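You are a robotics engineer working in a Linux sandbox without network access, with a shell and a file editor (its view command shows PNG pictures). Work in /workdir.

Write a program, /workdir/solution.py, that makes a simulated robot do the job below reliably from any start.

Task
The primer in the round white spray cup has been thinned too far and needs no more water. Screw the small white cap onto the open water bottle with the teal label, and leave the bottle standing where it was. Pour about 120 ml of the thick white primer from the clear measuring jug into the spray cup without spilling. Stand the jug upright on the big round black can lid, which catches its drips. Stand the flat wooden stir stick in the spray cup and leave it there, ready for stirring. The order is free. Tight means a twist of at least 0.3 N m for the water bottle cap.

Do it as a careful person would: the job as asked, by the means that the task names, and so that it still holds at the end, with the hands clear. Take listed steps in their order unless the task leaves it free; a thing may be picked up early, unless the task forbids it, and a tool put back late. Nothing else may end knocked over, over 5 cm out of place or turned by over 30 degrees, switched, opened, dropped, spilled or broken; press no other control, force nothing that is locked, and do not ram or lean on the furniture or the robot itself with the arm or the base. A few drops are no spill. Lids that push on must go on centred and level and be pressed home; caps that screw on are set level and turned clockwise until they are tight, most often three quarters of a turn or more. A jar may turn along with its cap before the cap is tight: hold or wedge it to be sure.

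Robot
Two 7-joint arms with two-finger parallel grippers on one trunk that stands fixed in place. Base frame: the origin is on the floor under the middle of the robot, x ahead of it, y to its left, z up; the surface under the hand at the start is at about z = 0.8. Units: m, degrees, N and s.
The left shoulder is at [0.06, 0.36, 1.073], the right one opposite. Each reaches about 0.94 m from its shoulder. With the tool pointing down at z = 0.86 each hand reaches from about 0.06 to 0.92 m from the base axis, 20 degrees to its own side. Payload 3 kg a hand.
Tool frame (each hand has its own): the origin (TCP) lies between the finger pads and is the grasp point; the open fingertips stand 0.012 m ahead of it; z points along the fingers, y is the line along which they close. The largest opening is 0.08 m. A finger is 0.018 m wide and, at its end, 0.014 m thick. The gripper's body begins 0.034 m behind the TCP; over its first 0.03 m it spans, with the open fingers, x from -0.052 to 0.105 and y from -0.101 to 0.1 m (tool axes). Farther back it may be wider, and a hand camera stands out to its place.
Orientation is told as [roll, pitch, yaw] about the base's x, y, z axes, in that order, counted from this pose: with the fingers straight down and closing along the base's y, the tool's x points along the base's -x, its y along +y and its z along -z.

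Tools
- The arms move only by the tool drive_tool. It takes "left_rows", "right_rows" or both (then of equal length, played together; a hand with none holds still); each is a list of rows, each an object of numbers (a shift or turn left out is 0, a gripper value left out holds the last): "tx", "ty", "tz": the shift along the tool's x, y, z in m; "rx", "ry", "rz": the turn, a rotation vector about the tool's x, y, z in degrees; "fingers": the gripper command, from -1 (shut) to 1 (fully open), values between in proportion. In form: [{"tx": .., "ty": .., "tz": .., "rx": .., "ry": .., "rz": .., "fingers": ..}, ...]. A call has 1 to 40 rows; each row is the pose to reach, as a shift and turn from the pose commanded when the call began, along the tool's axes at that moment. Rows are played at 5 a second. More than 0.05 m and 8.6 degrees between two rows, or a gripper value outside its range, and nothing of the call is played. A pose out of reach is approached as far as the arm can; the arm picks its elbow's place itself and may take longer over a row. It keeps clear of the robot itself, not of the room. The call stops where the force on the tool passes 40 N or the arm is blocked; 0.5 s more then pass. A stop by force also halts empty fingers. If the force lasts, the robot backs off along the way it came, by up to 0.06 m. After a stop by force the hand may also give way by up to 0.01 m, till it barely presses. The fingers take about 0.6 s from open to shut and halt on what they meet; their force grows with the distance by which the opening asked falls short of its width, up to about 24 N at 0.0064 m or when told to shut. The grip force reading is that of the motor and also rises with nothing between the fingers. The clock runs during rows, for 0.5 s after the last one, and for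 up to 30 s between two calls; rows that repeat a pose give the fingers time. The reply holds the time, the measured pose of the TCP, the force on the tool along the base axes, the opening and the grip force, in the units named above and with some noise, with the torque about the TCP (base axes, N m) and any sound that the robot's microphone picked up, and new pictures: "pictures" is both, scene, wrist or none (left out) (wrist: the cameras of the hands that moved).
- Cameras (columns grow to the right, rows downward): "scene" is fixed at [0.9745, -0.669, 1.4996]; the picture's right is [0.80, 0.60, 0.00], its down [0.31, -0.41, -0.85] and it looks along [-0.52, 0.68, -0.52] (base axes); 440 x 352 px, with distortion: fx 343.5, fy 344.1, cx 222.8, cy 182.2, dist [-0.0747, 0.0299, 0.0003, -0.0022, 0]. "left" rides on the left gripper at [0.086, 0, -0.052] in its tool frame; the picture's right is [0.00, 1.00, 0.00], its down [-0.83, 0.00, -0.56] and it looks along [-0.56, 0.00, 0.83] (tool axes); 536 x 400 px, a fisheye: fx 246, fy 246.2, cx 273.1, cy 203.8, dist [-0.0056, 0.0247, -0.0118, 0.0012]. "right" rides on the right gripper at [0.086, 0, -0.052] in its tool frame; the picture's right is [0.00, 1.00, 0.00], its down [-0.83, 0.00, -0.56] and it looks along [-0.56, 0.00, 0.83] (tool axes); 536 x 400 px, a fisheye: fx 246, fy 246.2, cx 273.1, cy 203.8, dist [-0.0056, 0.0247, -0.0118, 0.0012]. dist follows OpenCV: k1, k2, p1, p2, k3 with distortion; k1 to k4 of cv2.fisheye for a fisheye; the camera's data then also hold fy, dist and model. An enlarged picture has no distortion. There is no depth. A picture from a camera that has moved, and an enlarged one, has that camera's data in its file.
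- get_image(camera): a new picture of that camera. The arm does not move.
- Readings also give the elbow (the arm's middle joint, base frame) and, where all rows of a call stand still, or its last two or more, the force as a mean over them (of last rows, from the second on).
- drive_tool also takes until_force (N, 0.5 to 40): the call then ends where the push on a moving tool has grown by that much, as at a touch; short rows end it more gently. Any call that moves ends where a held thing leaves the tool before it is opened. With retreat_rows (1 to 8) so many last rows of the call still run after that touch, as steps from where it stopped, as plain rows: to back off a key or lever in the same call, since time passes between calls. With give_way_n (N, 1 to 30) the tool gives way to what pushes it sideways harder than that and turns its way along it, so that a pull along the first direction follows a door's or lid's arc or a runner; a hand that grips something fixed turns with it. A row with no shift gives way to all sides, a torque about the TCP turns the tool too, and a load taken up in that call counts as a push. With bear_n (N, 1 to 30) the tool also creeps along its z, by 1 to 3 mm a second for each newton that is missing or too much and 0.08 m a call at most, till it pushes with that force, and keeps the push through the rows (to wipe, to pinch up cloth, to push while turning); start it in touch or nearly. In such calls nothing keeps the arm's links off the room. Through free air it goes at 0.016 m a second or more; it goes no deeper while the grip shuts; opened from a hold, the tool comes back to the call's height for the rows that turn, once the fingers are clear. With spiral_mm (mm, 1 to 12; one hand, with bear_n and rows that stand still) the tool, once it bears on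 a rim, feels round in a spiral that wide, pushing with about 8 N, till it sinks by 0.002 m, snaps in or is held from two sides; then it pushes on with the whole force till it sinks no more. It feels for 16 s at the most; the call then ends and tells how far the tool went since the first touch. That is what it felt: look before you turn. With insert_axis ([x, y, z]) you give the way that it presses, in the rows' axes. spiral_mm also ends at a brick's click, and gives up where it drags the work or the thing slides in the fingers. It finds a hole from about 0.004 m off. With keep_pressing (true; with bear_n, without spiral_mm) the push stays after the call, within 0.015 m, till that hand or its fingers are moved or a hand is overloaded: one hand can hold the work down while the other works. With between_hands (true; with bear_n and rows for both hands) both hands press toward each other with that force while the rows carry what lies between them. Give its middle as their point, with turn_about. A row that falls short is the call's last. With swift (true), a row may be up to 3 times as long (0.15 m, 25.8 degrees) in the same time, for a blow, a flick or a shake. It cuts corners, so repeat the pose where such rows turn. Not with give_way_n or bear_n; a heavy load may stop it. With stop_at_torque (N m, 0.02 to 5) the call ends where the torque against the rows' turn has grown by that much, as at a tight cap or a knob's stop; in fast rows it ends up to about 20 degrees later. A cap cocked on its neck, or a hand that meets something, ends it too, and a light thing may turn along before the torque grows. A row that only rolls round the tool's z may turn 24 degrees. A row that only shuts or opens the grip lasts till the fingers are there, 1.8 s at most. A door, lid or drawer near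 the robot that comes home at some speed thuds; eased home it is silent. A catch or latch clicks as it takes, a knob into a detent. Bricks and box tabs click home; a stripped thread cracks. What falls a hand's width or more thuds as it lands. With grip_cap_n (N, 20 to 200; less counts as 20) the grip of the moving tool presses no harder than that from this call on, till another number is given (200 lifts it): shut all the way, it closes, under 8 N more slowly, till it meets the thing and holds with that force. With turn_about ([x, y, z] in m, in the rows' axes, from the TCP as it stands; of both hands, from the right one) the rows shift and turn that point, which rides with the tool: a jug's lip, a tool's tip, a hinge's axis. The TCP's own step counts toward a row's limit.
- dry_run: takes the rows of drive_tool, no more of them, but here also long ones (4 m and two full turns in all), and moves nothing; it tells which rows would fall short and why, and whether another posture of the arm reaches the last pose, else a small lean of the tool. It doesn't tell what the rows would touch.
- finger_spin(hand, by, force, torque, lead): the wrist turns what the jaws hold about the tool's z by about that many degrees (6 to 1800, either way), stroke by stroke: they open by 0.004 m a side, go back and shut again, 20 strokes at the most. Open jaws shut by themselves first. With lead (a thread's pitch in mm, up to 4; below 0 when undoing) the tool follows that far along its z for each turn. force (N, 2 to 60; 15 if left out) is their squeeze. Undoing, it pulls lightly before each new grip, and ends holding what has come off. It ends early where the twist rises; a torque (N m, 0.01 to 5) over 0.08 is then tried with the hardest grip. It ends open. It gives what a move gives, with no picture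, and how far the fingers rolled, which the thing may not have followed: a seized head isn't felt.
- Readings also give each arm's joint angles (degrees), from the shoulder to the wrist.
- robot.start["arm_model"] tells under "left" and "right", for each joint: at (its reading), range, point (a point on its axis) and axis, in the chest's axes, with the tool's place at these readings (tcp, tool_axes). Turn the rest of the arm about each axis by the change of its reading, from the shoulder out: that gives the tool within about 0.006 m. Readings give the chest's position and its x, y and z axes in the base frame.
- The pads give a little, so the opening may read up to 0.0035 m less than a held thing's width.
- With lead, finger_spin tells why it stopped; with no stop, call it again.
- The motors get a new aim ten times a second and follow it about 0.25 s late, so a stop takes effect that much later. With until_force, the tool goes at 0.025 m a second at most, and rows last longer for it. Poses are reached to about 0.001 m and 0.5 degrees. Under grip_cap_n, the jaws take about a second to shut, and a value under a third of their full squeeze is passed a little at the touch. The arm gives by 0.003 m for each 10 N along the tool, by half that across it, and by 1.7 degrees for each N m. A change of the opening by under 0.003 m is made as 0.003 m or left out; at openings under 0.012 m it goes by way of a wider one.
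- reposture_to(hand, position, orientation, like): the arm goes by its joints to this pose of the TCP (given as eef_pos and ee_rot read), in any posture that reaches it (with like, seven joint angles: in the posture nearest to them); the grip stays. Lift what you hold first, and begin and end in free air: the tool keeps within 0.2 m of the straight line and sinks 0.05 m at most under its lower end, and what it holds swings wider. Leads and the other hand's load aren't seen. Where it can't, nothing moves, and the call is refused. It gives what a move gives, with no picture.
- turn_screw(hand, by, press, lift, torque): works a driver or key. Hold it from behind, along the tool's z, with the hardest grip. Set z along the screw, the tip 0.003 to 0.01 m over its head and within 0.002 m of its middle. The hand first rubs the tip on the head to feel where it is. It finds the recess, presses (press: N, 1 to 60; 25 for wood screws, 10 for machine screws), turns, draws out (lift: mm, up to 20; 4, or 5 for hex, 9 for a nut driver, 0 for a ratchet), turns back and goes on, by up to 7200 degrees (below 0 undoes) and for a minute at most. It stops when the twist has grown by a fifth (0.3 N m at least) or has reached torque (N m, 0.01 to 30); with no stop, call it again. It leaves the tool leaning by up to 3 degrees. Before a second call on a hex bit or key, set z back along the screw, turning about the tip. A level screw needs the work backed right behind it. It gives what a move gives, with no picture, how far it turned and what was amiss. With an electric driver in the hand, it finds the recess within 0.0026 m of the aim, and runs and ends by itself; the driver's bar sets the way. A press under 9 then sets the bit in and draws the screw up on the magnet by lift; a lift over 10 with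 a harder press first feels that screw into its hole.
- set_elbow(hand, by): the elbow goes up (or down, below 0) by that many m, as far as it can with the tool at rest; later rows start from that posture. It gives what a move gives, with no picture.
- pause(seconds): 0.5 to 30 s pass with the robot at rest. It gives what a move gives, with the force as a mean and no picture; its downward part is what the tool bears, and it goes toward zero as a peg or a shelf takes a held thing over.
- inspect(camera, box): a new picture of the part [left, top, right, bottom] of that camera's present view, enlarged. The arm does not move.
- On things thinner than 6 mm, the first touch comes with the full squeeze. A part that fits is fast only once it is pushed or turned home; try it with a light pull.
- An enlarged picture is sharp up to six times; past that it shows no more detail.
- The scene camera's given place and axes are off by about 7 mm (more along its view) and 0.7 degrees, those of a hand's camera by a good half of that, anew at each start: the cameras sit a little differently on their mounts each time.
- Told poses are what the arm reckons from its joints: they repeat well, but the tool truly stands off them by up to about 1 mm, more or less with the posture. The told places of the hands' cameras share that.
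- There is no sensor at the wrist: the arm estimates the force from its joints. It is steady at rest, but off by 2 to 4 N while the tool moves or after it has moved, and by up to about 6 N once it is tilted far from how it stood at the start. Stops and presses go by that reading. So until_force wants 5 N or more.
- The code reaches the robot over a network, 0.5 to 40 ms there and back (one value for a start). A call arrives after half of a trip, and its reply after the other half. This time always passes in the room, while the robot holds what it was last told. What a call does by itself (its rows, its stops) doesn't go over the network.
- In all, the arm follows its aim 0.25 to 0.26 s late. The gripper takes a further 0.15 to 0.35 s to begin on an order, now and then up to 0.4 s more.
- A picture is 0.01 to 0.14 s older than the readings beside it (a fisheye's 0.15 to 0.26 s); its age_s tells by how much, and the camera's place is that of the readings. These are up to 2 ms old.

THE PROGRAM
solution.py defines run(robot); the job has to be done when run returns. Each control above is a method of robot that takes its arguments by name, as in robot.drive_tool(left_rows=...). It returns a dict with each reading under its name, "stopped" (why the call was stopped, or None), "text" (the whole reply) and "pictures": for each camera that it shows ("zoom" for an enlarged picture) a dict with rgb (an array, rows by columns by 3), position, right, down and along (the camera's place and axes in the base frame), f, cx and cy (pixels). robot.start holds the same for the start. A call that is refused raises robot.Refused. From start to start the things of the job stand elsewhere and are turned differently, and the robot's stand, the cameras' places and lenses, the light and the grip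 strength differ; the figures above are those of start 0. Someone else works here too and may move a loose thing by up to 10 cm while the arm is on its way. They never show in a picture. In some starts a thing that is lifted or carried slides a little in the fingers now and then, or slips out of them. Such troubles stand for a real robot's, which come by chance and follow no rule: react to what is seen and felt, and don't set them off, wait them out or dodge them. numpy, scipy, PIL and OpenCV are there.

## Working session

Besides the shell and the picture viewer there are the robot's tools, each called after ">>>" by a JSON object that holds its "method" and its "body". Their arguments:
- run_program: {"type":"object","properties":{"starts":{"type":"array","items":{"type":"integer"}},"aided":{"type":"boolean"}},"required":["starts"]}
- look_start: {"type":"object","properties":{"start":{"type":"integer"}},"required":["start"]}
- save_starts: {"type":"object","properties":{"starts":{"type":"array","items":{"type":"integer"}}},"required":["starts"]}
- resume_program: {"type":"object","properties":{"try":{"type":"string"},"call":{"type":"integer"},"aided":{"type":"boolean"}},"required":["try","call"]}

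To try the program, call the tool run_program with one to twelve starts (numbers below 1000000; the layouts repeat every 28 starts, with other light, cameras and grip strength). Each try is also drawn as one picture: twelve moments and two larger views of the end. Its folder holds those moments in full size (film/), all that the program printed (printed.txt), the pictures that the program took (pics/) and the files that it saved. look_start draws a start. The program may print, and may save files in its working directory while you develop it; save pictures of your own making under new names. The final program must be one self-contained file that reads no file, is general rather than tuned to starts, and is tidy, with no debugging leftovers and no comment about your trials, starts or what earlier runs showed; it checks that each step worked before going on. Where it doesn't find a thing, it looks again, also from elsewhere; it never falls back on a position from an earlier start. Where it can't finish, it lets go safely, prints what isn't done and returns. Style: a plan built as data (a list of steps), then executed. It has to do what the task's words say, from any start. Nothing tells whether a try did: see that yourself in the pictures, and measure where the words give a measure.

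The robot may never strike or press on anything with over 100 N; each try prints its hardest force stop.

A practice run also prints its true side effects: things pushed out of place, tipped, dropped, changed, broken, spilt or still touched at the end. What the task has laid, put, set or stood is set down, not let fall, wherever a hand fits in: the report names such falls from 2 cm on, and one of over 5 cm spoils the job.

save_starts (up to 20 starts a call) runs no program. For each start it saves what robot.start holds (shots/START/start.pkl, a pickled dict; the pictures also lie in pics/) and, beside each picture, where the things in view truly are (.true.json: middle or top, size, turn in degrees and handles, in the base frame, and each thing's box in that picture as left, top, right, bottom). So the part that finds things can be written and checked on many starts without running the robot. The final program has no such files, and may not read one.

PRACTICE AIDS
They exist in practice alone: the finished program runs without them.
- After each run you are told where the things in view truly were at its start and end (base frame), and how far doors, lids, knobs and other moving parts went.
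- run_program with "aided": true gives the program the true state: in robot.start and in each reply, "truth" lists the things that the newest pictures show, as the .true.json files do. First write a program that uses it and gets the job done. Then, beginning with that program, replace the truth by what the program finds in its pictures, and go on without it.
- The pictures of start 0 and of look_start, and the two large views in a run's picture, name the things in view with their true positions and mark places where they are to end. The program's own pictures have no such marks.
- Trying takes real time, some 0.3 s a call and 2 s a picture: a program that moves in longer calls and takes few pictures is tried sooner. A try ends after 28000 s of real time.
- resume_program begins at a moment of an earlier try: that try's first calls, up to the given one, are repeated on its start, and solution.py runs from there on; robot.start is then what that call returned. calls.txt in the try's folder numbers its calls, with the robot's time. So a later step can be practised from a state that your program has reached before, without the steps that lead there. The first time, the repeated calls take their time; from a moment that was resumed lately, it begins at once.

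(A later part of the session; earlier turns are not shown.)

```bash
cd /workdir; mkdir -p dev; cat > dev/summ.py <<'E'
import pickle, json, sys
import numpy as np
for i in range(40):
    s=pickle.load(open(f'shots/{i}/start.pkl','rb'))
    th={}
    for c in ['scene','left','right']:
        for t in json.load(open(f'shots/{i}/pics/000_{c}.true.json'))['things']:
            th[t['name']]=t
    print(i,'L',s['left_eef_pos'],'R',s['right_eef_pos'],'chest',s['chest position'],'cam',s['pictures']['scene']['position'], s['pictures']['scene']['rgb'].shape)
    for n in sorted(th):
        t=th[n]; print('    ',n,t['centre'],t['size'],t['yaw'],t['foot_top_z'],t.get('handles',''))
E
python3 dev/summ.py
```

```text
0 L [0.4986, 0.2061, 1.2244] R [0.5076, -0.287, 1.224] chest [0.0002, -0.0001, 1.0731] cam [ 0.9745 -0.669   1.4996] (352, 440, 3)
     measuring jug [0.475, 0.018, 0.872] [0.173, 0.12, 0.145] 87.0 [0.8, 0.945] [[0.479, 0.098, 0.88]]
     primer can lid [0.48, 0.28, 0.804] [0.168, 0.168, 0.009] -90.0 [0.8, 0.809] 
     spray cup [0.852, 0.028, 0.86] [0.131, 0.131, 0.119] 4.0 [0.801, 0.92] 
     stir stick [0.338, 0.05, 0.802] [0.305, 0.028, 0.004] -97.0 [0.8, 0.803] 
     water bottle [0.386, -0.261, 0.899] [0.062, 0.062, 0.199] -81.0 [0.8, 0.999] 
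     water bottle cap [0.47, -0.25, 0.805] [0.03, 0.03, 0.01] -90.0 [0.8, 0.81] 
1 L [0.6165, 0.1203, 1.1594] R [0.5339, -0.3461, 1.1748] chest [-0.0002, 0.0001, 1.0731] cam [0.4252 0.7507 1.4696] (352, 440, 3)
     measuring jug [0.494, -0.013, 0.872] [0.173, 0.12, 0.145] -89.0 [0.8, 0.945] [[0.495, -0.093, 0.88]]
     primer can lid [0.48, 0.28, 0.804] [0.168, 0.168, 0.009] -90.0 [0.8, 0.809] 
     spray cup [0.673, -0.162, 0.86] [0.131, 0.131, 0.119] 170.0 [0.801, 0.92] 
     stir stick [0.344, -0.098, 0.802] [0.305, 0.028, 0.004] 108.0 [0.8, 0.803] 
     water bottle [0.454, -0.36, 0.899] [0.062, 0.062, 0.199] -35.0 [0.8, 0.999] 
     water bottle cap [0.47, -0.25, 0.805] [0.03, 0.03, 0.01] -90.0 [0.8, 0.81] 
2 L [0.5355, 0.1715, 1.251] R [0.5896, -0.3519, 1.2377] chest [0.0001, -0.0, 1.0729] cam [1.1334 0.1958 1.7481] (352, 440, 3)
     measuring jug [0.39, 0.029, 0.872] [0.173, 0.12, 0.145] -86.0 [0.8, 0.945] [[0.395, -0.051, 0.88]]
     primer can lid [0.38, 0.28, 0.804] [0.168, 0.168, 0.009] -90.0 [0.8, 0.809] 
     spray cup [0.858, -0.129, 0.86] [0.131, 0.131, 0.119] -121.0 [0.801, 0.92] 
     stir stick [0.27, -0.05, 0.802] [0.305, 0.028, 0.004] -90.0 [0.8, 0.803] 
     water bottle [0.395, -0.177, 0.899] [0.062, 0.062, 0.199] 12.0 [0.8, 0.999] 
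3 L [0.5786, 0.3783, 1.1638] R [0.5181, -0.1889, 1.1709] chest [-0.0, -0.0001, 1.0729] cam [0.9326 0.51   1.6962] (352, 440, 3)
     measuring jug [0.529, 0.119, 0.872] [0.173, 0.12, 0.145] 63.0 [0.8, 0.945] [[0.566, 0.19, 0.88]]
     primer can lid [0.53, 0.33, 0.804] [0.168, 0.168, 0.009] -90.0 [0.8, 0.809] 
     spray cup [0.766, 0.215, 0.86] [0.131, 0.131, 0.119] 98.0 [0.801, 0.92] 
     stir stick [0.402, -0.195, 0.802] [0.305, 0.028, 0.004] 92.0 [0.8, 0.803] 
     water bottle [0.564, -0.047, 0.899] [0.062, 0.062, 0.199] 32.0 [0.8, 0.999] 
     water bottle cap [0.52, -0.2, 0.805] [0.03, 0.03, 0.01] -90.0 [0.8, 0.81] 
4 L [0.5587, 0.141, 1.2163] R [0.4344, -0.2808, 1.2191] chest [0.0, -0.0001, 1.0732] cam [ 1.0086 -0.1742  1.6806] (352, 440, 3)
     measuring jug [0.41, 0.065, 0.872] [0.173, 0.12, 0.145] -90.0 [0.8, 0.945] [[0.41, -0.015, 0.88]]
     primer can lid [0.38, 0.28, 0.804] [0.168, 0.168, 0.009] -90.0 [0.8, 0.809] 
     spray cup [0.694, -0.124, 0.86] [0.131, 0.131, 0.119] -146.0 [0.801, 0.92] 
     stir stick [0.282, -0.196, 0.802] [0.305, 0.028, 0.004] 87.0 [0.8, 0.803] 
     water bottle [0.348, -0.12, 0.899] [0.062, 0.062, 0.199] 93.0 [0.8, 0.999] 
     water bottle cap [0.37, -0.25, 0.805] [0.03, 0.03, 0.01] -90.0 [0.8, 0.81] 
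5 L [0.5616, 0.0466, 1.2354] R [0.5349, -0.4218, 1.233] chest [-0.0, -0.0, 1.073] cam [0.5584 0.5006 1.6495] (352, 440, 3)
     measuring jug [0.364, -0.03, 0.872] [0.173, 0.12, 0.145] 81.0 [0.8, 0.945] [[0.377, 0.05, 0.88]]
     primer can lid [0.38, 0.18, 0.804] [0.168, 0.168, 0.009] -90.0 [0.8, 0.809] 
     spray cup [0.611, -0.016, 0.86] [0.131, 0.131, 0.119] -76.0 [0.801, 0.92] 
     stir stick [0.225, -0.115, 0.802] [0.305, 0.028, 0.004] 90.0 [0.8, 0.803] 
     water bottle [0.336, -0.233, 0.899] [0.062, 0.062, 0.199] 45.0 [0.8, 0.999] 
6 L [0.4971, 0.2075, 1.1659] R [0.5503, -0.196, 1.1689] chest [-0.0, 0.0, 1.0731] cam [0.0319 0.6392 1.4495] (352, 440, 3)
     measuring jug [0.51, 0.115, 0.872] [0.173, 0.12, 0.145] -90.0 [0.8, 0.945] [[0.51, 0.035, 0.88]]
     primer can lid [0.48, 0.33, 0.804] [0.168, 0.168, 0.009] -90.0 [0.8, 0.809] 
     spray cup [0.738, -0.056, 0.86] [0.131, 0.131, 0.119] 80.0 [0.801, 0.92] 
     stir stick [0.356, 0.082, 0.802] [0.305, 0.028, 0.004] -110.0 [0.8, 0.803] 
     water bottle [0.513, -0.069, 0.899] [0.062, 0.062, 0.199] 124.0 [0.8, 0.999] 
     water bottle cap [0.47, -0.2, 0.805] [0.03, 0.03, 0.01] -90.0 [0.8, 0.81] 
7 L [0.3336, 0.0396, 1.1628] R [0.4341, -0.3343, 1.1753] chest [-0.0001, 0.0001, 1.073] cam [ 1.0304 -0.4293  1.6295] (352, 440, 3)
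     measuring jug [0.424, -0.039, 0.872] [0.173, 0.12, 0.145] 105.0 [0.8, 0.945] [[0.403, 0.039, 0.88]]
     primer can lid [0.43, 0.23, 0.804] [0.168, 0.168, 0.009] -90.0 [0.8, 0.809] 
     spray cup [0.803, -0.111, 0.86] [0.131, 0.131, 0.119] -95.0 [0.801, 0.92] 
     stir stick [0.306, -0.059, 0.802] [0.305, 0.028, 0.004] -90.0 [0.8, 0.803] 
     water bottle [0.437, -0.224, 0.899] [0.062, 0.062, 0.199] -6.0 [0.8, 0.999] 
     water bottle cap [0.42, -0.3, 0.805] [0.03, 0.03, 0.01] -90.0 [0.8, 0.81] 
8 L [0.5137, 0.3017, 1.1658] R [0.555, -0.2178, 1.2395] chest [0.0001, -0.0, 1.073] cam [1.0628 0.1382 1.6605] (352, 440, 3)
     measuring jug [0.338, 0.196, 0.872] [0.173, 0.12, 0.145] -11.0 [0.8, 0.945] [[0.417, 0.18, 0.88]]
     primer can lid [0.43, 0.38, 0.804] [0.168, 0.168, 0.009] -90.0 [0.8, 0.809] 
     spray cup [0.623, -0.135, 0.86] [0.131, 0.131, 0.119] -152.0 [0.801, 0.92] 
     stir stick [0.278, -0.052, 0.802] [0.305, 0.028, 0.004] 84.0 [0.8, 0.803] 
     water bottle [0.403, 0.022, 0.899] [0.062, 0.062, 0.199] -32.0 [0.8, 0.999] 
9 L [0.5932, 0.1539, 1.205] R [0.4929, -0.2799, 1.1724] chest [0.0, 0.0001, 1.0729] cam [0.2233 0.757  1.4817] (352, 440, 3)
     measuring jug [0.41, 0.065, 0.872] [0.173, 0.12, 0.145] -90.0 [0.8, 0.945] [[0.41, -0.015, 0.88]]
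     primer can lid [0.38, 0.28, 0.804] [0.168, 0.168, 0.009] -90.0 [0.8, 0.809] 
     spray cup [0.729, 0.004, 0.86] [0.131, 0.131, 0.119] -80.0 [0.801, 0.92] 
     stir stick [0.254, -0.071, 0.802] [0.305, 0.028, 0.004] -86.0 [0.8, 0.803] 
     water bottle [0.387, -0.363, 0.899] [0.062, 0.062, 0.199] -91.0 [0.8, 0.999] 
     water bottle cap [0.37, -0.25, 0.805] [0.03, 0.03, 0.01] -90.0 [0.8, 0.81] 
10 L [0.5758, 0.2638, 1.2359] R [0.4697, -0.1218, 1.2336] chest [-0.0, -0.0003, 1.0731] cam [ 0.7864 -0.3258  1.6636] (352, 440, 3)
     measuring jug [0.413, 0.066, 0.872] [0.173, 0.12, 0.145] -91.0 [0.8, 0.945] [[0.411, -0.014, 0.88]]
     primer can lid [0.43, 0.33, 0.804] [0.168, 0.168, 0.009] -90.0 [0.8, 0.809] 
     spray cup [0.657, 0.197, 0.86] [0.131, 0.131, 0.119] 23.0 [0.801, 0.92] 
     stir stick [0.32, 0.0, 0.802] [0.305, 0.028, 0.004] -90.0 [0.8, 0.803] 
     water bottle [0.442, -0.102, 0.899] [0.062, 0.062, 0.199] 21.0 [0.8, 0.999] 
     water bottle cap [0.42, -0.2, 0.805] [0.03, 0.03, 0.01] -90.0 [0.8, 0.81] 
11 L [0.3344, -0.0315, 1.1793] R [0.4714, -0.4154, 1.1766] chest [-0.0, -0.0001, 1.0731] cam [0.0137 1.3168 1.8441] (352, 440, 3)
     measuring jug [0.375, -0.061, 0.872] [0.173, 0.12, 0.145] -66.0 [0.8, 0.945] [[0.407, -0.135, 0.88]]
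     primer can lid [0.38, 0.18, 0.804] [0.168, 0.168, 0.009] -90.0 [0.8, 0.809] 
     spray cup [0.704, -0.363, 0.86] [0.131, 0.131, 0.119] 55.0 [0.801, 0.92] 
     stir stick [0.27, -0.15, 0.802] [0.305, 0.028, 0.004] -90.0 [0.8, 0.803] 
     water bottle [0.391, -0.22, 0.899] [0.062, 0.062, 0.199] 104.0 [0.8, 0.999] 
     water bottle cap [0.37, -0.35, 0.805] [0.03, 0.03, 0.01] -90.0 [0.8, 0.81] 
12 L [0.481, 0.2804, 1.2204] R [0.676, -0.1458, 1.1628] chest [0.0, 0.0002, 1.073] cam [1.033  0.1658 1.7109] (352, 440, 3)
     measuring jug [0.518, 0.155, 0.872] [0.173, 0.12, 0.145] -102.0 [0.8, 0.945] [[0.501, 0.076, 0.88]]
     primer can lid [0.53, 0.38, 0.804] [0.168, 0.168, 0.009] -90.0 [0.8, 0.809] 
     spray cup [0.724, 0.257, 0.86] [0.131, 0.131, 0.119] -153.0 [0.801, 0.92] 
     stir stick [0.42, 0.05, 0.802] [0.305, 0.028, 0.004] -90.0 [0.8, 0.803] 
     water bottle [0.513, -0.024, 0.899] [0.062, 0.062, 0.199] 78.0 [0.8, 0.999] 
     water bottle cap [0.52, -0.15, 0.805] [0.03, 0.03, 0.01] -90.0 [0.8, 0.81] 
13 L [0.5501, 0.2305, 1.2562] R [0.5833, -0.216, 1.1955] chest [0.0002, 0.0, 1.0731] cam [0.589  0.6494 1.7243] (352, 440, 3)
     measuring jug [0.386, 0.103, 0.872] [0.173, 0.12, 0.145] -89.0 [0.8, 0.945] [[0.387, 0.023, 0.88]]
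     primer can lid [0.38, 0.33, 0.804] [0.168, 0.168, 0.009] -90.0 [0.8, 0.809] 
     spray cup [0.815, 0.058, 0.86] [0.131, 0.131, 0.119] 122.0 [0.801, 0.92] 
     stir stick [0.245, -0.087, 0.802] [0.305, 0.028, 0.004] -76.0 [0.8, 0.803] 
     water bottle [0.385, -0.052, 0.899] [0.062, 0.062, 0.199] 130.0 [0.8, 0.999] 
     water bottle cap [0.37, -0.2, 0.805] [0.03, 0.03, 0.01] -90.0 [0.8, 0.81] 
14 L [0.541, 0.0957, 1.1723] R [0.5637, -0.3868, 1.2389] chest [0.0001, 0.0001, 1.0728] cam [1.2189 0.4656 2.0566] (352, 440, 3)
     measuring jug [0.483, 0.04, 0.872] [0.173, 0.12, 0.145] 81.0 [0.8, 0.945] [[0.495, 0.12, 0.88]]
     primer can lid [0.48, 0.28, 0.804] [0.168, 0.168, 0.009] -90.0 [0.8, 0.809] 
     spray cup [0.871, -0.028, 0.86] [0.131, 0.131, 0.119] -115.0 [0.801, 0.92] 
     stir stick [0.361, -0.105, 0.802] [0.305, 0.028, 0.004] 99.0 [0.8, 0.803] 
     water bottle [0.484, -0.353, 0.899] [0.062, 0.062, 0.199] 176.0 [0.8, 0.999] 
15 L [0.5042, 0.1086, 1.2222] R [0.4281, -0.2896, 1.1824] chest [-0.0, -0.0001, 1.0731] cam [ 0.8474 -0.3414  1.7783] (352, 440, 3)
     measuring jug [0.47, -0.003, 0.872] [0.173, 0.12, 0.145] -106.0 [0.8, 0.945] [[0.448, -0.08, 0.88]]
     primer can lid [0.48, 0.33, 0.804] [0.168, 0.168, 0.009] -90.0 [0.8, 0.809] 
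     spray cup [0.752, -0.111, 0.86] [0.131, 0.131, 0.119] 142.0 [0.801, 0.92] 
     stir stick [0.37, 0.0, 0.802] [0.305, 0.028, 0.004] -90.0 [0.8, 0.803] 
     water bottle [0.367, -0.234, 0.899] [0.062, 0.062, 0.199] 145.0 [0.8, 0.999] 
     water bottle cap [0.47, -0.2, 0.805] [0.03, 0.03, 0.01] -90.0 [0.8, 0.81] 
16 L [0.5266, -0.0144, 1.26] R [0.4441, -0.3433, 1.2449] chest [0.0, -0.0, 1.0731] cam [0.6282 0.7216 1.49  ] (352, 440, 3)
     measuring jug [0.51, -0.035, 0.872] [0.173, 0.12, 0.145] -90.0 [0.8, 0.945] [[0.51, -0.115, 0.88]]
     primer can lid [0.48, 0.18, 0.804] [0.168, 0.168, 0.009] -90.0 [0.8, 0.809] 
     spray cup [0.875, -0.22, 0.86] [0.131, 0.131, 0.119] -2.0 [0.801, 0.92] 
     stir stick [0.353, -0.01, 0.802] [0.305, 0.028, 0.004] -89.0 [0.8, 0.803] 
     water bottle [0.397, -0.43, 0.899] [0.062, 0.062, 0.199] 91.0 [0.8, 0.999] 
     water bottle cap [0.47, -0.35, 0.805] [0.03, 0.03, 0.01] -90.0 [0.8, 0.81] 
17 L [0.4411, 0.288, 1.1514] R [0.5632, -0.118, 1.2535] chest [-0.0001, -0.0001, 1.0731] cam [1.1    0.2959 1.5647] (352, 440, 3)
     measuring jug [0.41, 0.115, 0.872] [0.173, 0.12, 0.145] -90.0 [0.8, 0.945] [[0.41, 0.035, 0.88]]
     primer can lid [0.38, 0.33, 0.804] [0.168, 0.168, 0.009] -90.0 [0.8, 0.809] 
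     spray cup [0.64, 0.207, 0.86] [0.131, 0.131, 0.119] -167.0 [0.801, 0.92] 
     stir stick [0.245, 0.035, 0.802] [0.305, 0.028, 0.004] 87.0 [0.8, 0.803] 
     water bottle [0.338, -0.131, 0.899] [0.062, 0.062, 0.199] -163.0 [0.8, 0.999] 
18 L [0.4848, 0.0222, 1.1951] R [0.4989, -0.4204, 1.2395] chest [-0.0001, 0.0, 1.0731] cam [0.8571 0.5948 1.4755] (352, 440, 3)
     measuring jug [0.41, 0.015, 0.872] [0.173, 0.12, 0.145] -90.0 [0.8, 0.945] [[0.41, -0.065, 0.88]]
     primer can lid [0.38, 0.23, 0.804] [0.168, 0.168, 0.009] -90.0 [0.8, 0.809] 
     spray cup [0.634, -0.271, 0.86] [0.131, 0.131, 0.119] 139.0 [0.801, 0.92] 
     stir stick [0.232, -0.102, 0.802] [0.305, 0.028, 0.004] 88.0 [0.8, 0.803] 
     water bottle [0.397, -0.136, 0.899] [0.062, 0.062, 0.199] 12.0 [0.8, 0.999] 
19 L [0.6479, 0.1558, 1.1619] R [0.5358, -0.375, 1.1784] chest [-0.0001, 0.0001, 1.0729] cam [ 1.1148 -0.1333  1.6378] (352, 440, 3)
     measuring jug [0.474, -0.023, 0.872] [0.173, 0.12, 0.145] -99.0 [0.8, 0.945] [[0.461, -0.103, 0.88]]
     paint can key [0.884, 0.171, 0.803] [0.125, 0.035, 0.005] -51.0 [0.801, 0.806] 
     primer can lid [0.48, 0.23, 0.804] [0.168, 0.168, 0.009] -90.0 [0.8, 0.809] 
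     spray cup [0.677, 0.136, 0.86] [0.131, 0.131, 0.119] 170.0 [0.801, 0.92] 
     stir stick [0.37, -0.1, 0.802] [0.305, 0.028, 0.004] -90.0 [0.8, 0.803] 
     water bottle [0.477, -0.379, 0.899] [0.062, 0.062, 0.199] -157.0 [0.8, 0.999] 
     water bottle cap [0.47, -0.3, 0.805] [0.03, 0.03, 0.01] -90.0 [0.8, 0.81] 
20 L [0.5472, 0.217, 1.2311] R [0.588, -0.1692, 1.1565] chest [0.0001, -0.0001, 1.0731] cam [0.9299 0.1719 1.7082] (352, 440, 3)
     measuring jug [0.395, 0.058, 0.872] [0.173, 0.12, 0.145] -82.0 [0.8, 0.945] [[0.407, -0.022, 0.88]]
     primer can lid [0.38, 0.33, 0.804] [0.168, 0.168, 0.009] -90.0 [0.8, 0.809] 
     spray cup [0.64, 0.093, 0.86] [0.131, 0.131, 0.119] -10.0 [0.801, 0.92] 
     stir stick [0.261, 0.049, 0.802] [0.305, 0.028, 0.004] 76.0 [0.8, 0.803] 
     water bottle [0.408, -0.128, 0.899] [0.062, 0.062, 0.199] 128.0 [0.8, 0.999] 
     water bottle cap [0.37, -0.2, 0.805] [0.03, 0.03, 0.01] -90.0 [0.8, 0.81] 
21 L [0.6703, 0.1688, 1.176] R [0.4386, -0.3223, 1.194] chest [0.0001, -0.0002, 1.073] cam [ 1.3146 -0.2008  1.6095] (352, 440, 3)
     measuring jug [0.574, 0.032, 0.872] [0.173, 0.12, 0.145] -92.0 [0.8, 0.945] [[0.571, -0.048, 0.88]]
     primer can lid [0.58, 0.28, 0.804] [0.168, 0.168, 0.009] -90.0 [0.8, 0.809] 
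     spray cup [0.859, 0.008, 0.86] [0.131, 0.131, 0.119] -149.0 [0.801, 0.92] 
     stir stick [0.447, -0.19, 0.802] [0.305, 0.028, 0.004] 86.0 [0.8, 0.803] 
     water bottle [0.619, -0.373, 0.899] [0.062, 0.062, 0.199] 57.0 [0.8, 0.999] 
     water bottle cap [0.57, -0.25, 0.805] [0.03, 0.03, 0.01] -90.0 [0.8, 0.81] 
22 L [0.6099, 0.2612, 1.2071] R [0.4951, -0.2605, 1.2336] chest [-0.0, 0.0001, 1.073] cam [0.2503 0.6876 1.5669] (352, 440, 3)
     measuring jug [0.526, 0.109, 0.872] [0.173, 0.12, 0.145] 109.0 [0.8, 0.945] [[0.499, 0.185, 0.88]]
     primer can lid [0.53, 0.33, 0.804] [0.168, 0.168, 0.009] -90.0 [0.8, 0.809] 
     spray cup [0.729, 0.075, 0.86] [0.131, 0.131, 0.119] 151.0 [0.801, 0.92] 
     stir stick [0.385, -0.221, 0.802] [0.305, 0.028, 0.004] -77.0 [0.8, 0.803] 
     water bottle [0.517, -0.073, 0.899] [0.062, 0.062, 0.199] 46.0 [0.8, 0.999] 
     water bottle cap [0.52, -0.2, 0.805] [0.03, 0.03, 0.01] -90.0 [0.8, 0.81] 
23 L [0.5388, 0.3425, 1.2248] R [0.5487, -0.0901, 1.2454] chest [0.0002, 0.0001, 1.073] cam [ 0.5107 -0.7501  1.8341] (352, 440, 3)
     measuring jug [0.46, 0.149, 0.872] [0.173, 0.12, 0.145] -87.0 [0.8, 0.945] [[0.464, 0.069, 0.88]]
     primer can lid [0.48, 0.38, 0.804] [0.168, 0.168, 0.009] -90.0 [0.8, 0.809] 
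     spray cup [0.797, 0.135, 0.86] [0.131, 0.131, 0.119] -150.0 [0.801, 0.92] 
     stir stick [0.37, 0.05, 0.802] [0.305, 0.028, 0.004] -90.0 [0.8, 0.803] 
     water bottle [0.49, -0.032, 0.899] [0.062, 0.062, 0.199] 132.0 [0.8, 0.999] 
     water bottle cap [0.47, -0.15, 0.805] [0.03, 0.03, 0.01] -90.0 [0.8, 0.81] 
24 L [0.5761, 0.2186, 1.2367] R [0.6157, -0.2482, 1.2459] chest [0.0001, -0.0002, 1.0729] cam [0.2927 0.7954 1.6616] (352, 440, 3)
     measuring jug [0.425, 0.104, 0.872] [0.173, 0.12, 0.145] -66.0 [0.8, 0.945] [[0.458, 0.03, 0.88]]
     primer can lid [0.43, 0.33, 0.804] [0.168, 0.168, 0.009] -90.0 [0.8, 0.809] 
     spray cup [0.82, 0.089, 0.86] [0.131, 0.131, 0.119] -149.0 [0.801, 0.92] 
     stir stick [0.264, -0.05, 0.802] [0.305, 0.028, 0.004] -90.0 [0.8, 0.804] 
     water bottle [0.338, -0.202, 0.899] [0.062, 0.062, 0.199] 15.0 [0.8, 0.999] 
25 L [0.3325, 0.0452, 1.1785] R [0.4572, -0.267, 1.1613] chest [0.0, -0.0001, 1.0729] cam [1.1746 0.1987 1.6431] (352, 440, 3)
     measuring jug [0.56, 0.015, 0.872] [0.173, 0.12, 0.145] -90.0 [0.8, 0.945] [[0.56, -0.065, 0.88]]
     primer can lid [0.53, 0.23, 0.804] [0.168, 0.168, 0.009] -90.0 [0.8, 0.809] 
     spray cup [0.832, -0.184, 0.86] [0.131, 0.131, 0.119] 169.0 [0.801, 0.92] 
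     stir stick [0.376, -0.014, 0.802] [0.305, 0.028, 0.004] 93.0 [0.8, 0.803] 
     water bottle [0.53, -0.219, 0.899] [0.062, 0.062, 0.199] 71.0 [0.8, 0.999] 
     water bottle cap [0.52, -0.3, 0.805] [0.03, 0.03, 0.01] -90.0 [0.8, 0.81] 
26 L [0.5976, 0.2087, 1.2198] R [0.5178, -0.2224, 1.1527] chest [0.0001, 0.0, 1.0729] cam [ 1.0679 -0.2425  1.7206] (352, 440, 3)
     measuring jug [0.46, 0.115, 0.872] [0.173, 0.12, 0.145] -90.0 [0.8, 0.945] [[0.46, 0.035, 0.88]]
     primer can lid [0.43, 0.33, 0.804] [0.168, 0.168, 0.009] -90.0 [0.8, 0.809] 
     spray cup [0.84, -0.143, 0.86] [0.131, 0.131, 0.119] 94.0 [0.801, 0.92] 
     stir stick [0.31, -0.184, 0.802] [0.305, 0.028, 0.004] -67.0 [0.8, 0.803] 
     water bottle [0.426, -0.043, 0.899] [0.062, 0.062, 0.199] 24.0 [0.8, 0.999] 
     water bottle cap [0.42, -0.2, 0.805] [0.03, 0.03, 0.01] -90.0 [0.8, 0.81] 
27 L [0.5412, 0.1493, 1.1753] R [0.5772, -0.3523, 1.2312] chest [0.0, 0.0, 1.073] cam [ 0.8868 -0.6611  1.533 ] (352, 440, 3)
     measuring jug [0.579, 0.048, 0.872] [0.173, 0.12, 0.145] 64.0 [0.8, 0.945] [[0.614, 0.121, 0.88]]
     primer can lid [0.58, 0.28, 0.804] [0.168, 0.168, 0.009] -90.0 [0.8, 0.809] 
     spray cup [0.829, 0.018, 0.86] [0.131, 0.131, 0.119] -117.0 [0.801, 0.92] 
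     stir stick [0.47, -0.05, 0.802] [0.305, 0.028, 0.004] -90.0 [0.8, 0.803] 
     water bottle [0.622, -0.174, 0.899] [0.062, 0.062, 0.199] -127.0 [0.8, 0.999] 
     water bottle cap [0.57, -0.25, 0.805] [0.03, 0.03, 0.01] -90.0 [0.8, 0.81] 
28 L [0.5945, 0.2482, 1.1687] R [0.5823, -0.3295, 1.2407] chest [0.0001, -0.0, 1.0731] cam [ 1.1165 -0.0485  1.7676] (352, 440, 3)
     measuring jug [0.475, 0.018, 0.872] [0.173, 0.12, 0.145] 87.0 [0.8, 0.945] [[0.479, 0.098, 0.88]]
     primer can lid [0.48, 0.28, 0.804] [0.168, 0.168, 0.009] -90.0 [0.8, 0.809] 
     spray cup [0.852, 0.028, 0.86] [0.131, 0.131, 0.119] 4.0 [0.801, 0.92] 
     stir stick [0.338, 0.05, 0.802] [0.305, 0.028, 0.004] -97.0 [0.8, 0.803] 
     water bottle [0.386, -0.261, 0.899] [0.062, 0.062, 0.199] -81.0 [0.8, 0.999] 
29 L [0.5141, 0.0499, 1.2563] R [0.4233, -0.3552, 1.199] chest [0.0, -0.0001, 1.0731] cam [ 0.774  -0.6792  1.5532] (352, 440, 3)
     measuring jug [0.494, -0.013, 0.872] [0.173, 0.12, 0.145] -89.0 [0.8, 0.945] [[0.495, -0.093, 0.88]]
     primer can lid [0.48, 0.28, 0.804] [0.168, 0.168, 0.009] -90.0 [0.8, 0.809] 
     spray cup [0.673, -0.162, 0.86] [0.131, 0.131, 0.119] 170.0 [0.801, 0.92] 
     stir stick [0.344, -0.098, 0.802] [0.305, 0.028, 0.004] 108.0 [0.8, 0.803] 
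     water bottle [0.454, -0.36, 0.899] [0.062, 0.062, 0.199] -35.0 [0.8, 0.999] 
     water bottle cap [0.47, -0.25, 0.805] [0.03, 0.03, 0.01] -90.0 [0.8, 0.81] 
30 L [0.656, 0.1942, 1.1654] R [0.5149, -0.3159, 1.2477] chest [0.0001, 0.0, 1.073] cam [ 0.227  -0.7077  1.5325] (352, 440, 3)
     measuring jug [0.39, 0.029, 0.872] [0.173, 0.12, 0.145] -86.0 [0.8, 0.945] [[0.395, -0.051, 0.88]]
     paint can key [0.784, 0.221, 0.803] [0.125, 0.035, 0.005] -51.0 [0.801, 0.806] 
     primer can [0.999, 0.213, 0.894] [0.167, 0.164, 0.188] -113.0 [0.8, 0.988] 
     primer can lid [0.38, 0.28, 0.804] [0.168, 0.168, 0.009] -90.0 [0.8, 0.809] 
     spray cup [0.858, -0.129, 0.86] [0.131, 0.131, 0.119] -121.0 [0.801, 0.92] 
     stir stick [0.27, -0.05, 0.802] [0.305, 0.028, 0.004] -90.0 [0.8, 0.803] 
     water bottle [0.395, -0.177, 0.899] [0.062, 0.062, 0.199] 12.0 [0.8, 0.999] 
31 L [0.508, 0.3174, 1.177] R [0.5437, -0.2283, 1.1705] chest [0.0, -0.0, 1.0729] cam [1.51   0.5448 1.6618] (352, 440, 3)
     measuring jug [0.529, 0.119, 0.872] [0.173, 0.12, 0.145] 63.0 [0.8, 0.945] [[0.566, 0.19, 0.88]]
     primer can lid [0.53, 0.33, 0.804] [0.168, 0.168, 0.009] -90.0 [0.8, 0.809] 
     spray cup [0.766, 0.215, 0.86] [0.131, 0.131, 0.119] 98.0 [0.801, 0.92] 
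     stir stick [0.402, -0.195, 0.802] [0.305, 0.028, 0.004] 92.0 [0.8, 0.803] 
     water bottle [0.564, -0.047, 0.899] [0.062, 0.062, 0.199] 32.0 [0.8, 0.999] 
     water bottle cap [0.52, -0.2, 0.805] [0.03, 0.03, 0.01] -90.0 [0.8, 0.81] 
32 L [0.5691, 0.1067, 1.2561] R [0.5836, -0.3565, 1.1622] chest [0.0002, 0.0002, 1.073] cam [0.5346 0.6215 1.6611] (352, 440, 3)
     measuring jug [0.41, 0.065, 0.872] [0.173, 0.12, 0.145] -90.0 [0.8, 0.945] [[0.41, -0.015, 0.88]]
     primer can lid [0.38, 0.28, 0.804] [0.168, 0.168, 0.009] -90.0 [0.8, 0.809] 
     spray cup [0.694, -0.124, 0.86] [0.131, 0.131, 0.119] -146.0 [0.801, 0.92] 
     stir stick [0.282, -0.196, 0.802] [0.305, 0.028, 0.004] 87.0 [0.8, 0.803] 
     water bottle [0.348, -0.12, 0.899] [0.062, 0.062, 0.199] 93.0 [0.8, 0.999] 
     water bottle cap [0.37, -0.25, 0.805] [0.03, 0.03, 0.01] -90.0 [0.8, 0.81] 
33 L [0.4759, 0.0937, 1.2523] R [0.4149, -0.38, 1.1717] chest [-0.0, -0.0, 1.0731] cam [ 0.9197 -0.4642  1.5422] (352, 440, 3)
     measuring jug [0.364, -0.03, 0.872] [0.173, 0.12, 0.145] 81.0 [0.8, 0.945] [[0.377, 0.05, 0.88]]
     primer can lid [0.38, 0.18, 0.804] [0.168, 0.168, 0.009] -90.0 [0.8, 0.809] 
     spray cup [0.611, -0.016, 0.86] [0.131, 0.131, 0.119] -76.0 [0.801, 0.92] 
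     stir stick [0.225, -0.115, 0.802] [0.305, 0.028, 0.004] 90.0 [0.8, 0.803] 
     water bottle [0.336, -0.233, 0.899] [0.062, 0.062, 0.199] 45.0 [0.8, 0.999] 
     water bottle cap [0.37, -0.35, 0.805] [0.03, 0.03, 0.01] -90.0 [0.8, 0.81] 
34 L [0.6189, 0.3, 1.1833] R [0.5115, -0.226, 1.1677] chest [-0.0, 0.0001, 1.0729] cam [ 0.9228 -0.3428  1.6336] (352, 440, 3)
     measuring jug [0.51, 0.115, 0.872] [0.173, 0.12, 0.145] -90.0 [0.8, 0.945] [[0.51, 0.035, 0.88]]
     primer can lid [0.48, 0.33, 0.804] [0.168, 0.168, 0.009] -90.0 [0.8, 0.809] 
     spray cup [0.738, -0.056, 0.86] [0.131, 0.131, 0.119] 80.0 [0.801, 0.92] 
     stir stick [0.356, 0.082, 0.802] [0.305, 0.028, 0.004] -110.0 [0.8, 0.803] 
     water bottle [0.513, -0.069, 0.899] [0.062, 0.062, 0.199] 124.0 [0.8, 0.999] 
     water bottle cap [0.47, -0.2, 0.805] [0.03, 0.03, 0.01] -90.0 [0.8, 0.81] 
35 L [0.5937, 0.0589, 1.2008] R [0.4117, -0.3347, 1.2361] chest [0.0003, -0.0, 1.073] cam [ 0.698  -0.718   1.5399] (352, 440, 3)
     measuring jug [0.424, -0.039, 0.872] [0.173, 0.12, 0.145] 105.0 [0.8, 0.945] [[0.403, 0.039, 0.88]]
     primer can lid [0.43, 0.23, 0.804] [0.168, 0.168, 0.009] -90.0 [0.8, 0.809] 
     spray cup [0.803, -0.111, 0.86] [0.131, 0.131, 0.119] -95.0 [0.801, 0.92] 
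     stir stick [0.306, -0.059, 0.802] [0.305, 0.028, 0.004] -90.0 [0.8, 0.803] 
     water bottle [0.437, -0.224, 0.899] [0.062, 0.062, 0.199] -6.0 [0.8, 0.999] 
     water bottle cap [0.42, -0.3, 0.805] [0.03, 0.03, 0.01] -90.0 [0.8, 0.81] 
36 L [0.4936, 0.2943, 1.222] R [0.4975, -0.203, 1.2154] chest [0.0001, 0.0001, 1.073] cam [ 1.0537 -0.0988  1.6318] (352, 440, 3)
     measuring jug [0.338, 0.196, 0.872] [0.173, 0.12, 0.145] -11.0 [0.8, 0.945] [[0.417, 0.18, 0.88]]
     primer can lid [0.43, 0.38, 0.804] [0.168, 0.168, 0.009] -90.0 [0.8, 0.809] 
     spray cup [0.623, -0.135, 0.86] [0.131, 0.131, 0.119] -152.0 [0.801, 0.92] 
     stir stick [0.278, -0.052, 0.802] [0.305, 0.028, 0.004] 84.0 [0.8, 0.803] 
     water bottle [0.403, 0.022, 0.899] [0.062, 0.062, 0.199] -32.0 [0.8, 0.999] 
     water bottle cap [0.42, -0.15, 0.805] [0.03, 0.03, 0.01] -90.0 [0.8, 0.81] 
37 L [0.5614, 0.1437, 1.1979] R [0.5007, -0.3033, 1.2387] chest [-0.0001, 0.0, 1.0731] cam [ 0.9928 -0.465   1.6479] (352, 440, 3)
     measuring jug [0.41, 0.065, 0.872] [0.173, 0.12, 0.145] -90.0 [0.8, 0.945] [[0.41, -0.015, 0.88]]
     primer can lid [0.38, 0.28, 0.804] [0.168, 0.168, 0.009] -90.0 [0.8, 0.809] 
     spray cup [0.729, 0.004, 0.86] [0.131, 0.131, 0.119] -80.0 [0.801, 0.92] 
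     stir stick [0.254, -0.071, 0.802] [0.305, 0.028, 0.004] -86.0 [0.8, 0.803] 
     water bottle [0.387, -0.363, 0.899] [0.062, 0.062, 0.199] -91.0 [0.8, 0.999] 
38 L [0.51, 0.3402, 1.1646] R [0.4697, -0.1216, 1.2435] chest [0.0001, 0.0, 1.0729] cam [ 0.778  -0.4293  1.5844] (352, 440, 3)
     measuring jug [0.413, 0.066, 0.872] [0.173, 0.12, 0.145] -91.0 [0.8, 0.945] [[0.411, -0.014, 0.88]]
     primer can lid [0.43, 0.33, 0.804] [0.168, 0.168, 0.009] -90.0 [0.8, 0.809] 
     spray cup [0.657, 0.197, 0.86] [0.131, 0.131, 0.119] 23.0 [0.801, 0.92] 
     stir stick [0.32, 0.0, 0.802] [0.305, 0.028, 0.004] -90.0 [0.8, 0.803] 
     water bottle [0.442, -0.102, 0.899] [0.062, 0.062, 0.199] 21.0 [0.8, 0.999] 
     water bottle cap [0.42, -0.2, 0.805] [0.03, 0.03, 0.01] -90.0 [0.8, 0.81] 
39 L [0.5593, -0.0079, 1.2471] R [0.4391, -0.4171, 1.2074] chest [-0.0, 0.0002, 1.073] cam [ 0.9365 -0.4041  1.7807] (352, 440, 3)
     measuring jug [0.375, -0.061, 0.872] [0.173, 0.12, 0.145] -66.0 [0.8, 0.945] [[0.407, -0.135, 0.88]]
     primer can lid [0.38, 0.18, 0.804] [0.168, 0.168, 0.009] -90.0 [0.8, 0.809] 
     spray cup [0.704, -0.363, 0.86] [0.131, 0.131, 0.119] 55.0 [0.801, 0.92] 
     stir stick [0.27, -0.15, 0.802] [0.305, 0.028, 0.004] -90.0 [0.8, 0.803] 
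     water bottle [0.391, -0.22, 0.899] [0.062, 0.062, 0.199] 104.0 [0.8, 0.999] 
     water bottle cap [0.37, -0.35, 0.805] [0.03, 0.03, 0.01] -90.0 [0.8, 0.81] 
```

```bash
cd /workdir; cat > dev/mont.py <<'E'
import pickle, sys, numpy as np
from PIL import Image, ImageDraw
def mont(ims, cols, out, labels=None):
    w=max(i.shape[1] for i in ims); h=max(i.shape[0] for i in ims)
    rows=(len(ims)+cols-1)//cols
    M=Image.new('RGB',(w*cols,h*rows))
    d=ImageDraw.Draw(M)
    for k,i in enumerate(ims):
        M.paste(Image.fromarray(i),((k%cols)*w,(k//cols)*h))
        if labels: d.text(((k%cols)*w+3,(k//cols)*h+3),str(labels[k]),fill=(255,0,0))
    M.save(out)
if __name__=='__main__':
    for c in ['scene','left','right']:
        for b in range(0,28,12):
            ids=list(range(b,min(b+12,40)))
            mont([pickle.load(open(f'shots/{i}/start.pkl','rb'))['pictures'][c]['rgb'] for i in ids],4,f'dev/m_{c}_{b}.png',ids)
E
python3 dev/mont.py
```

```text
(no output)
```

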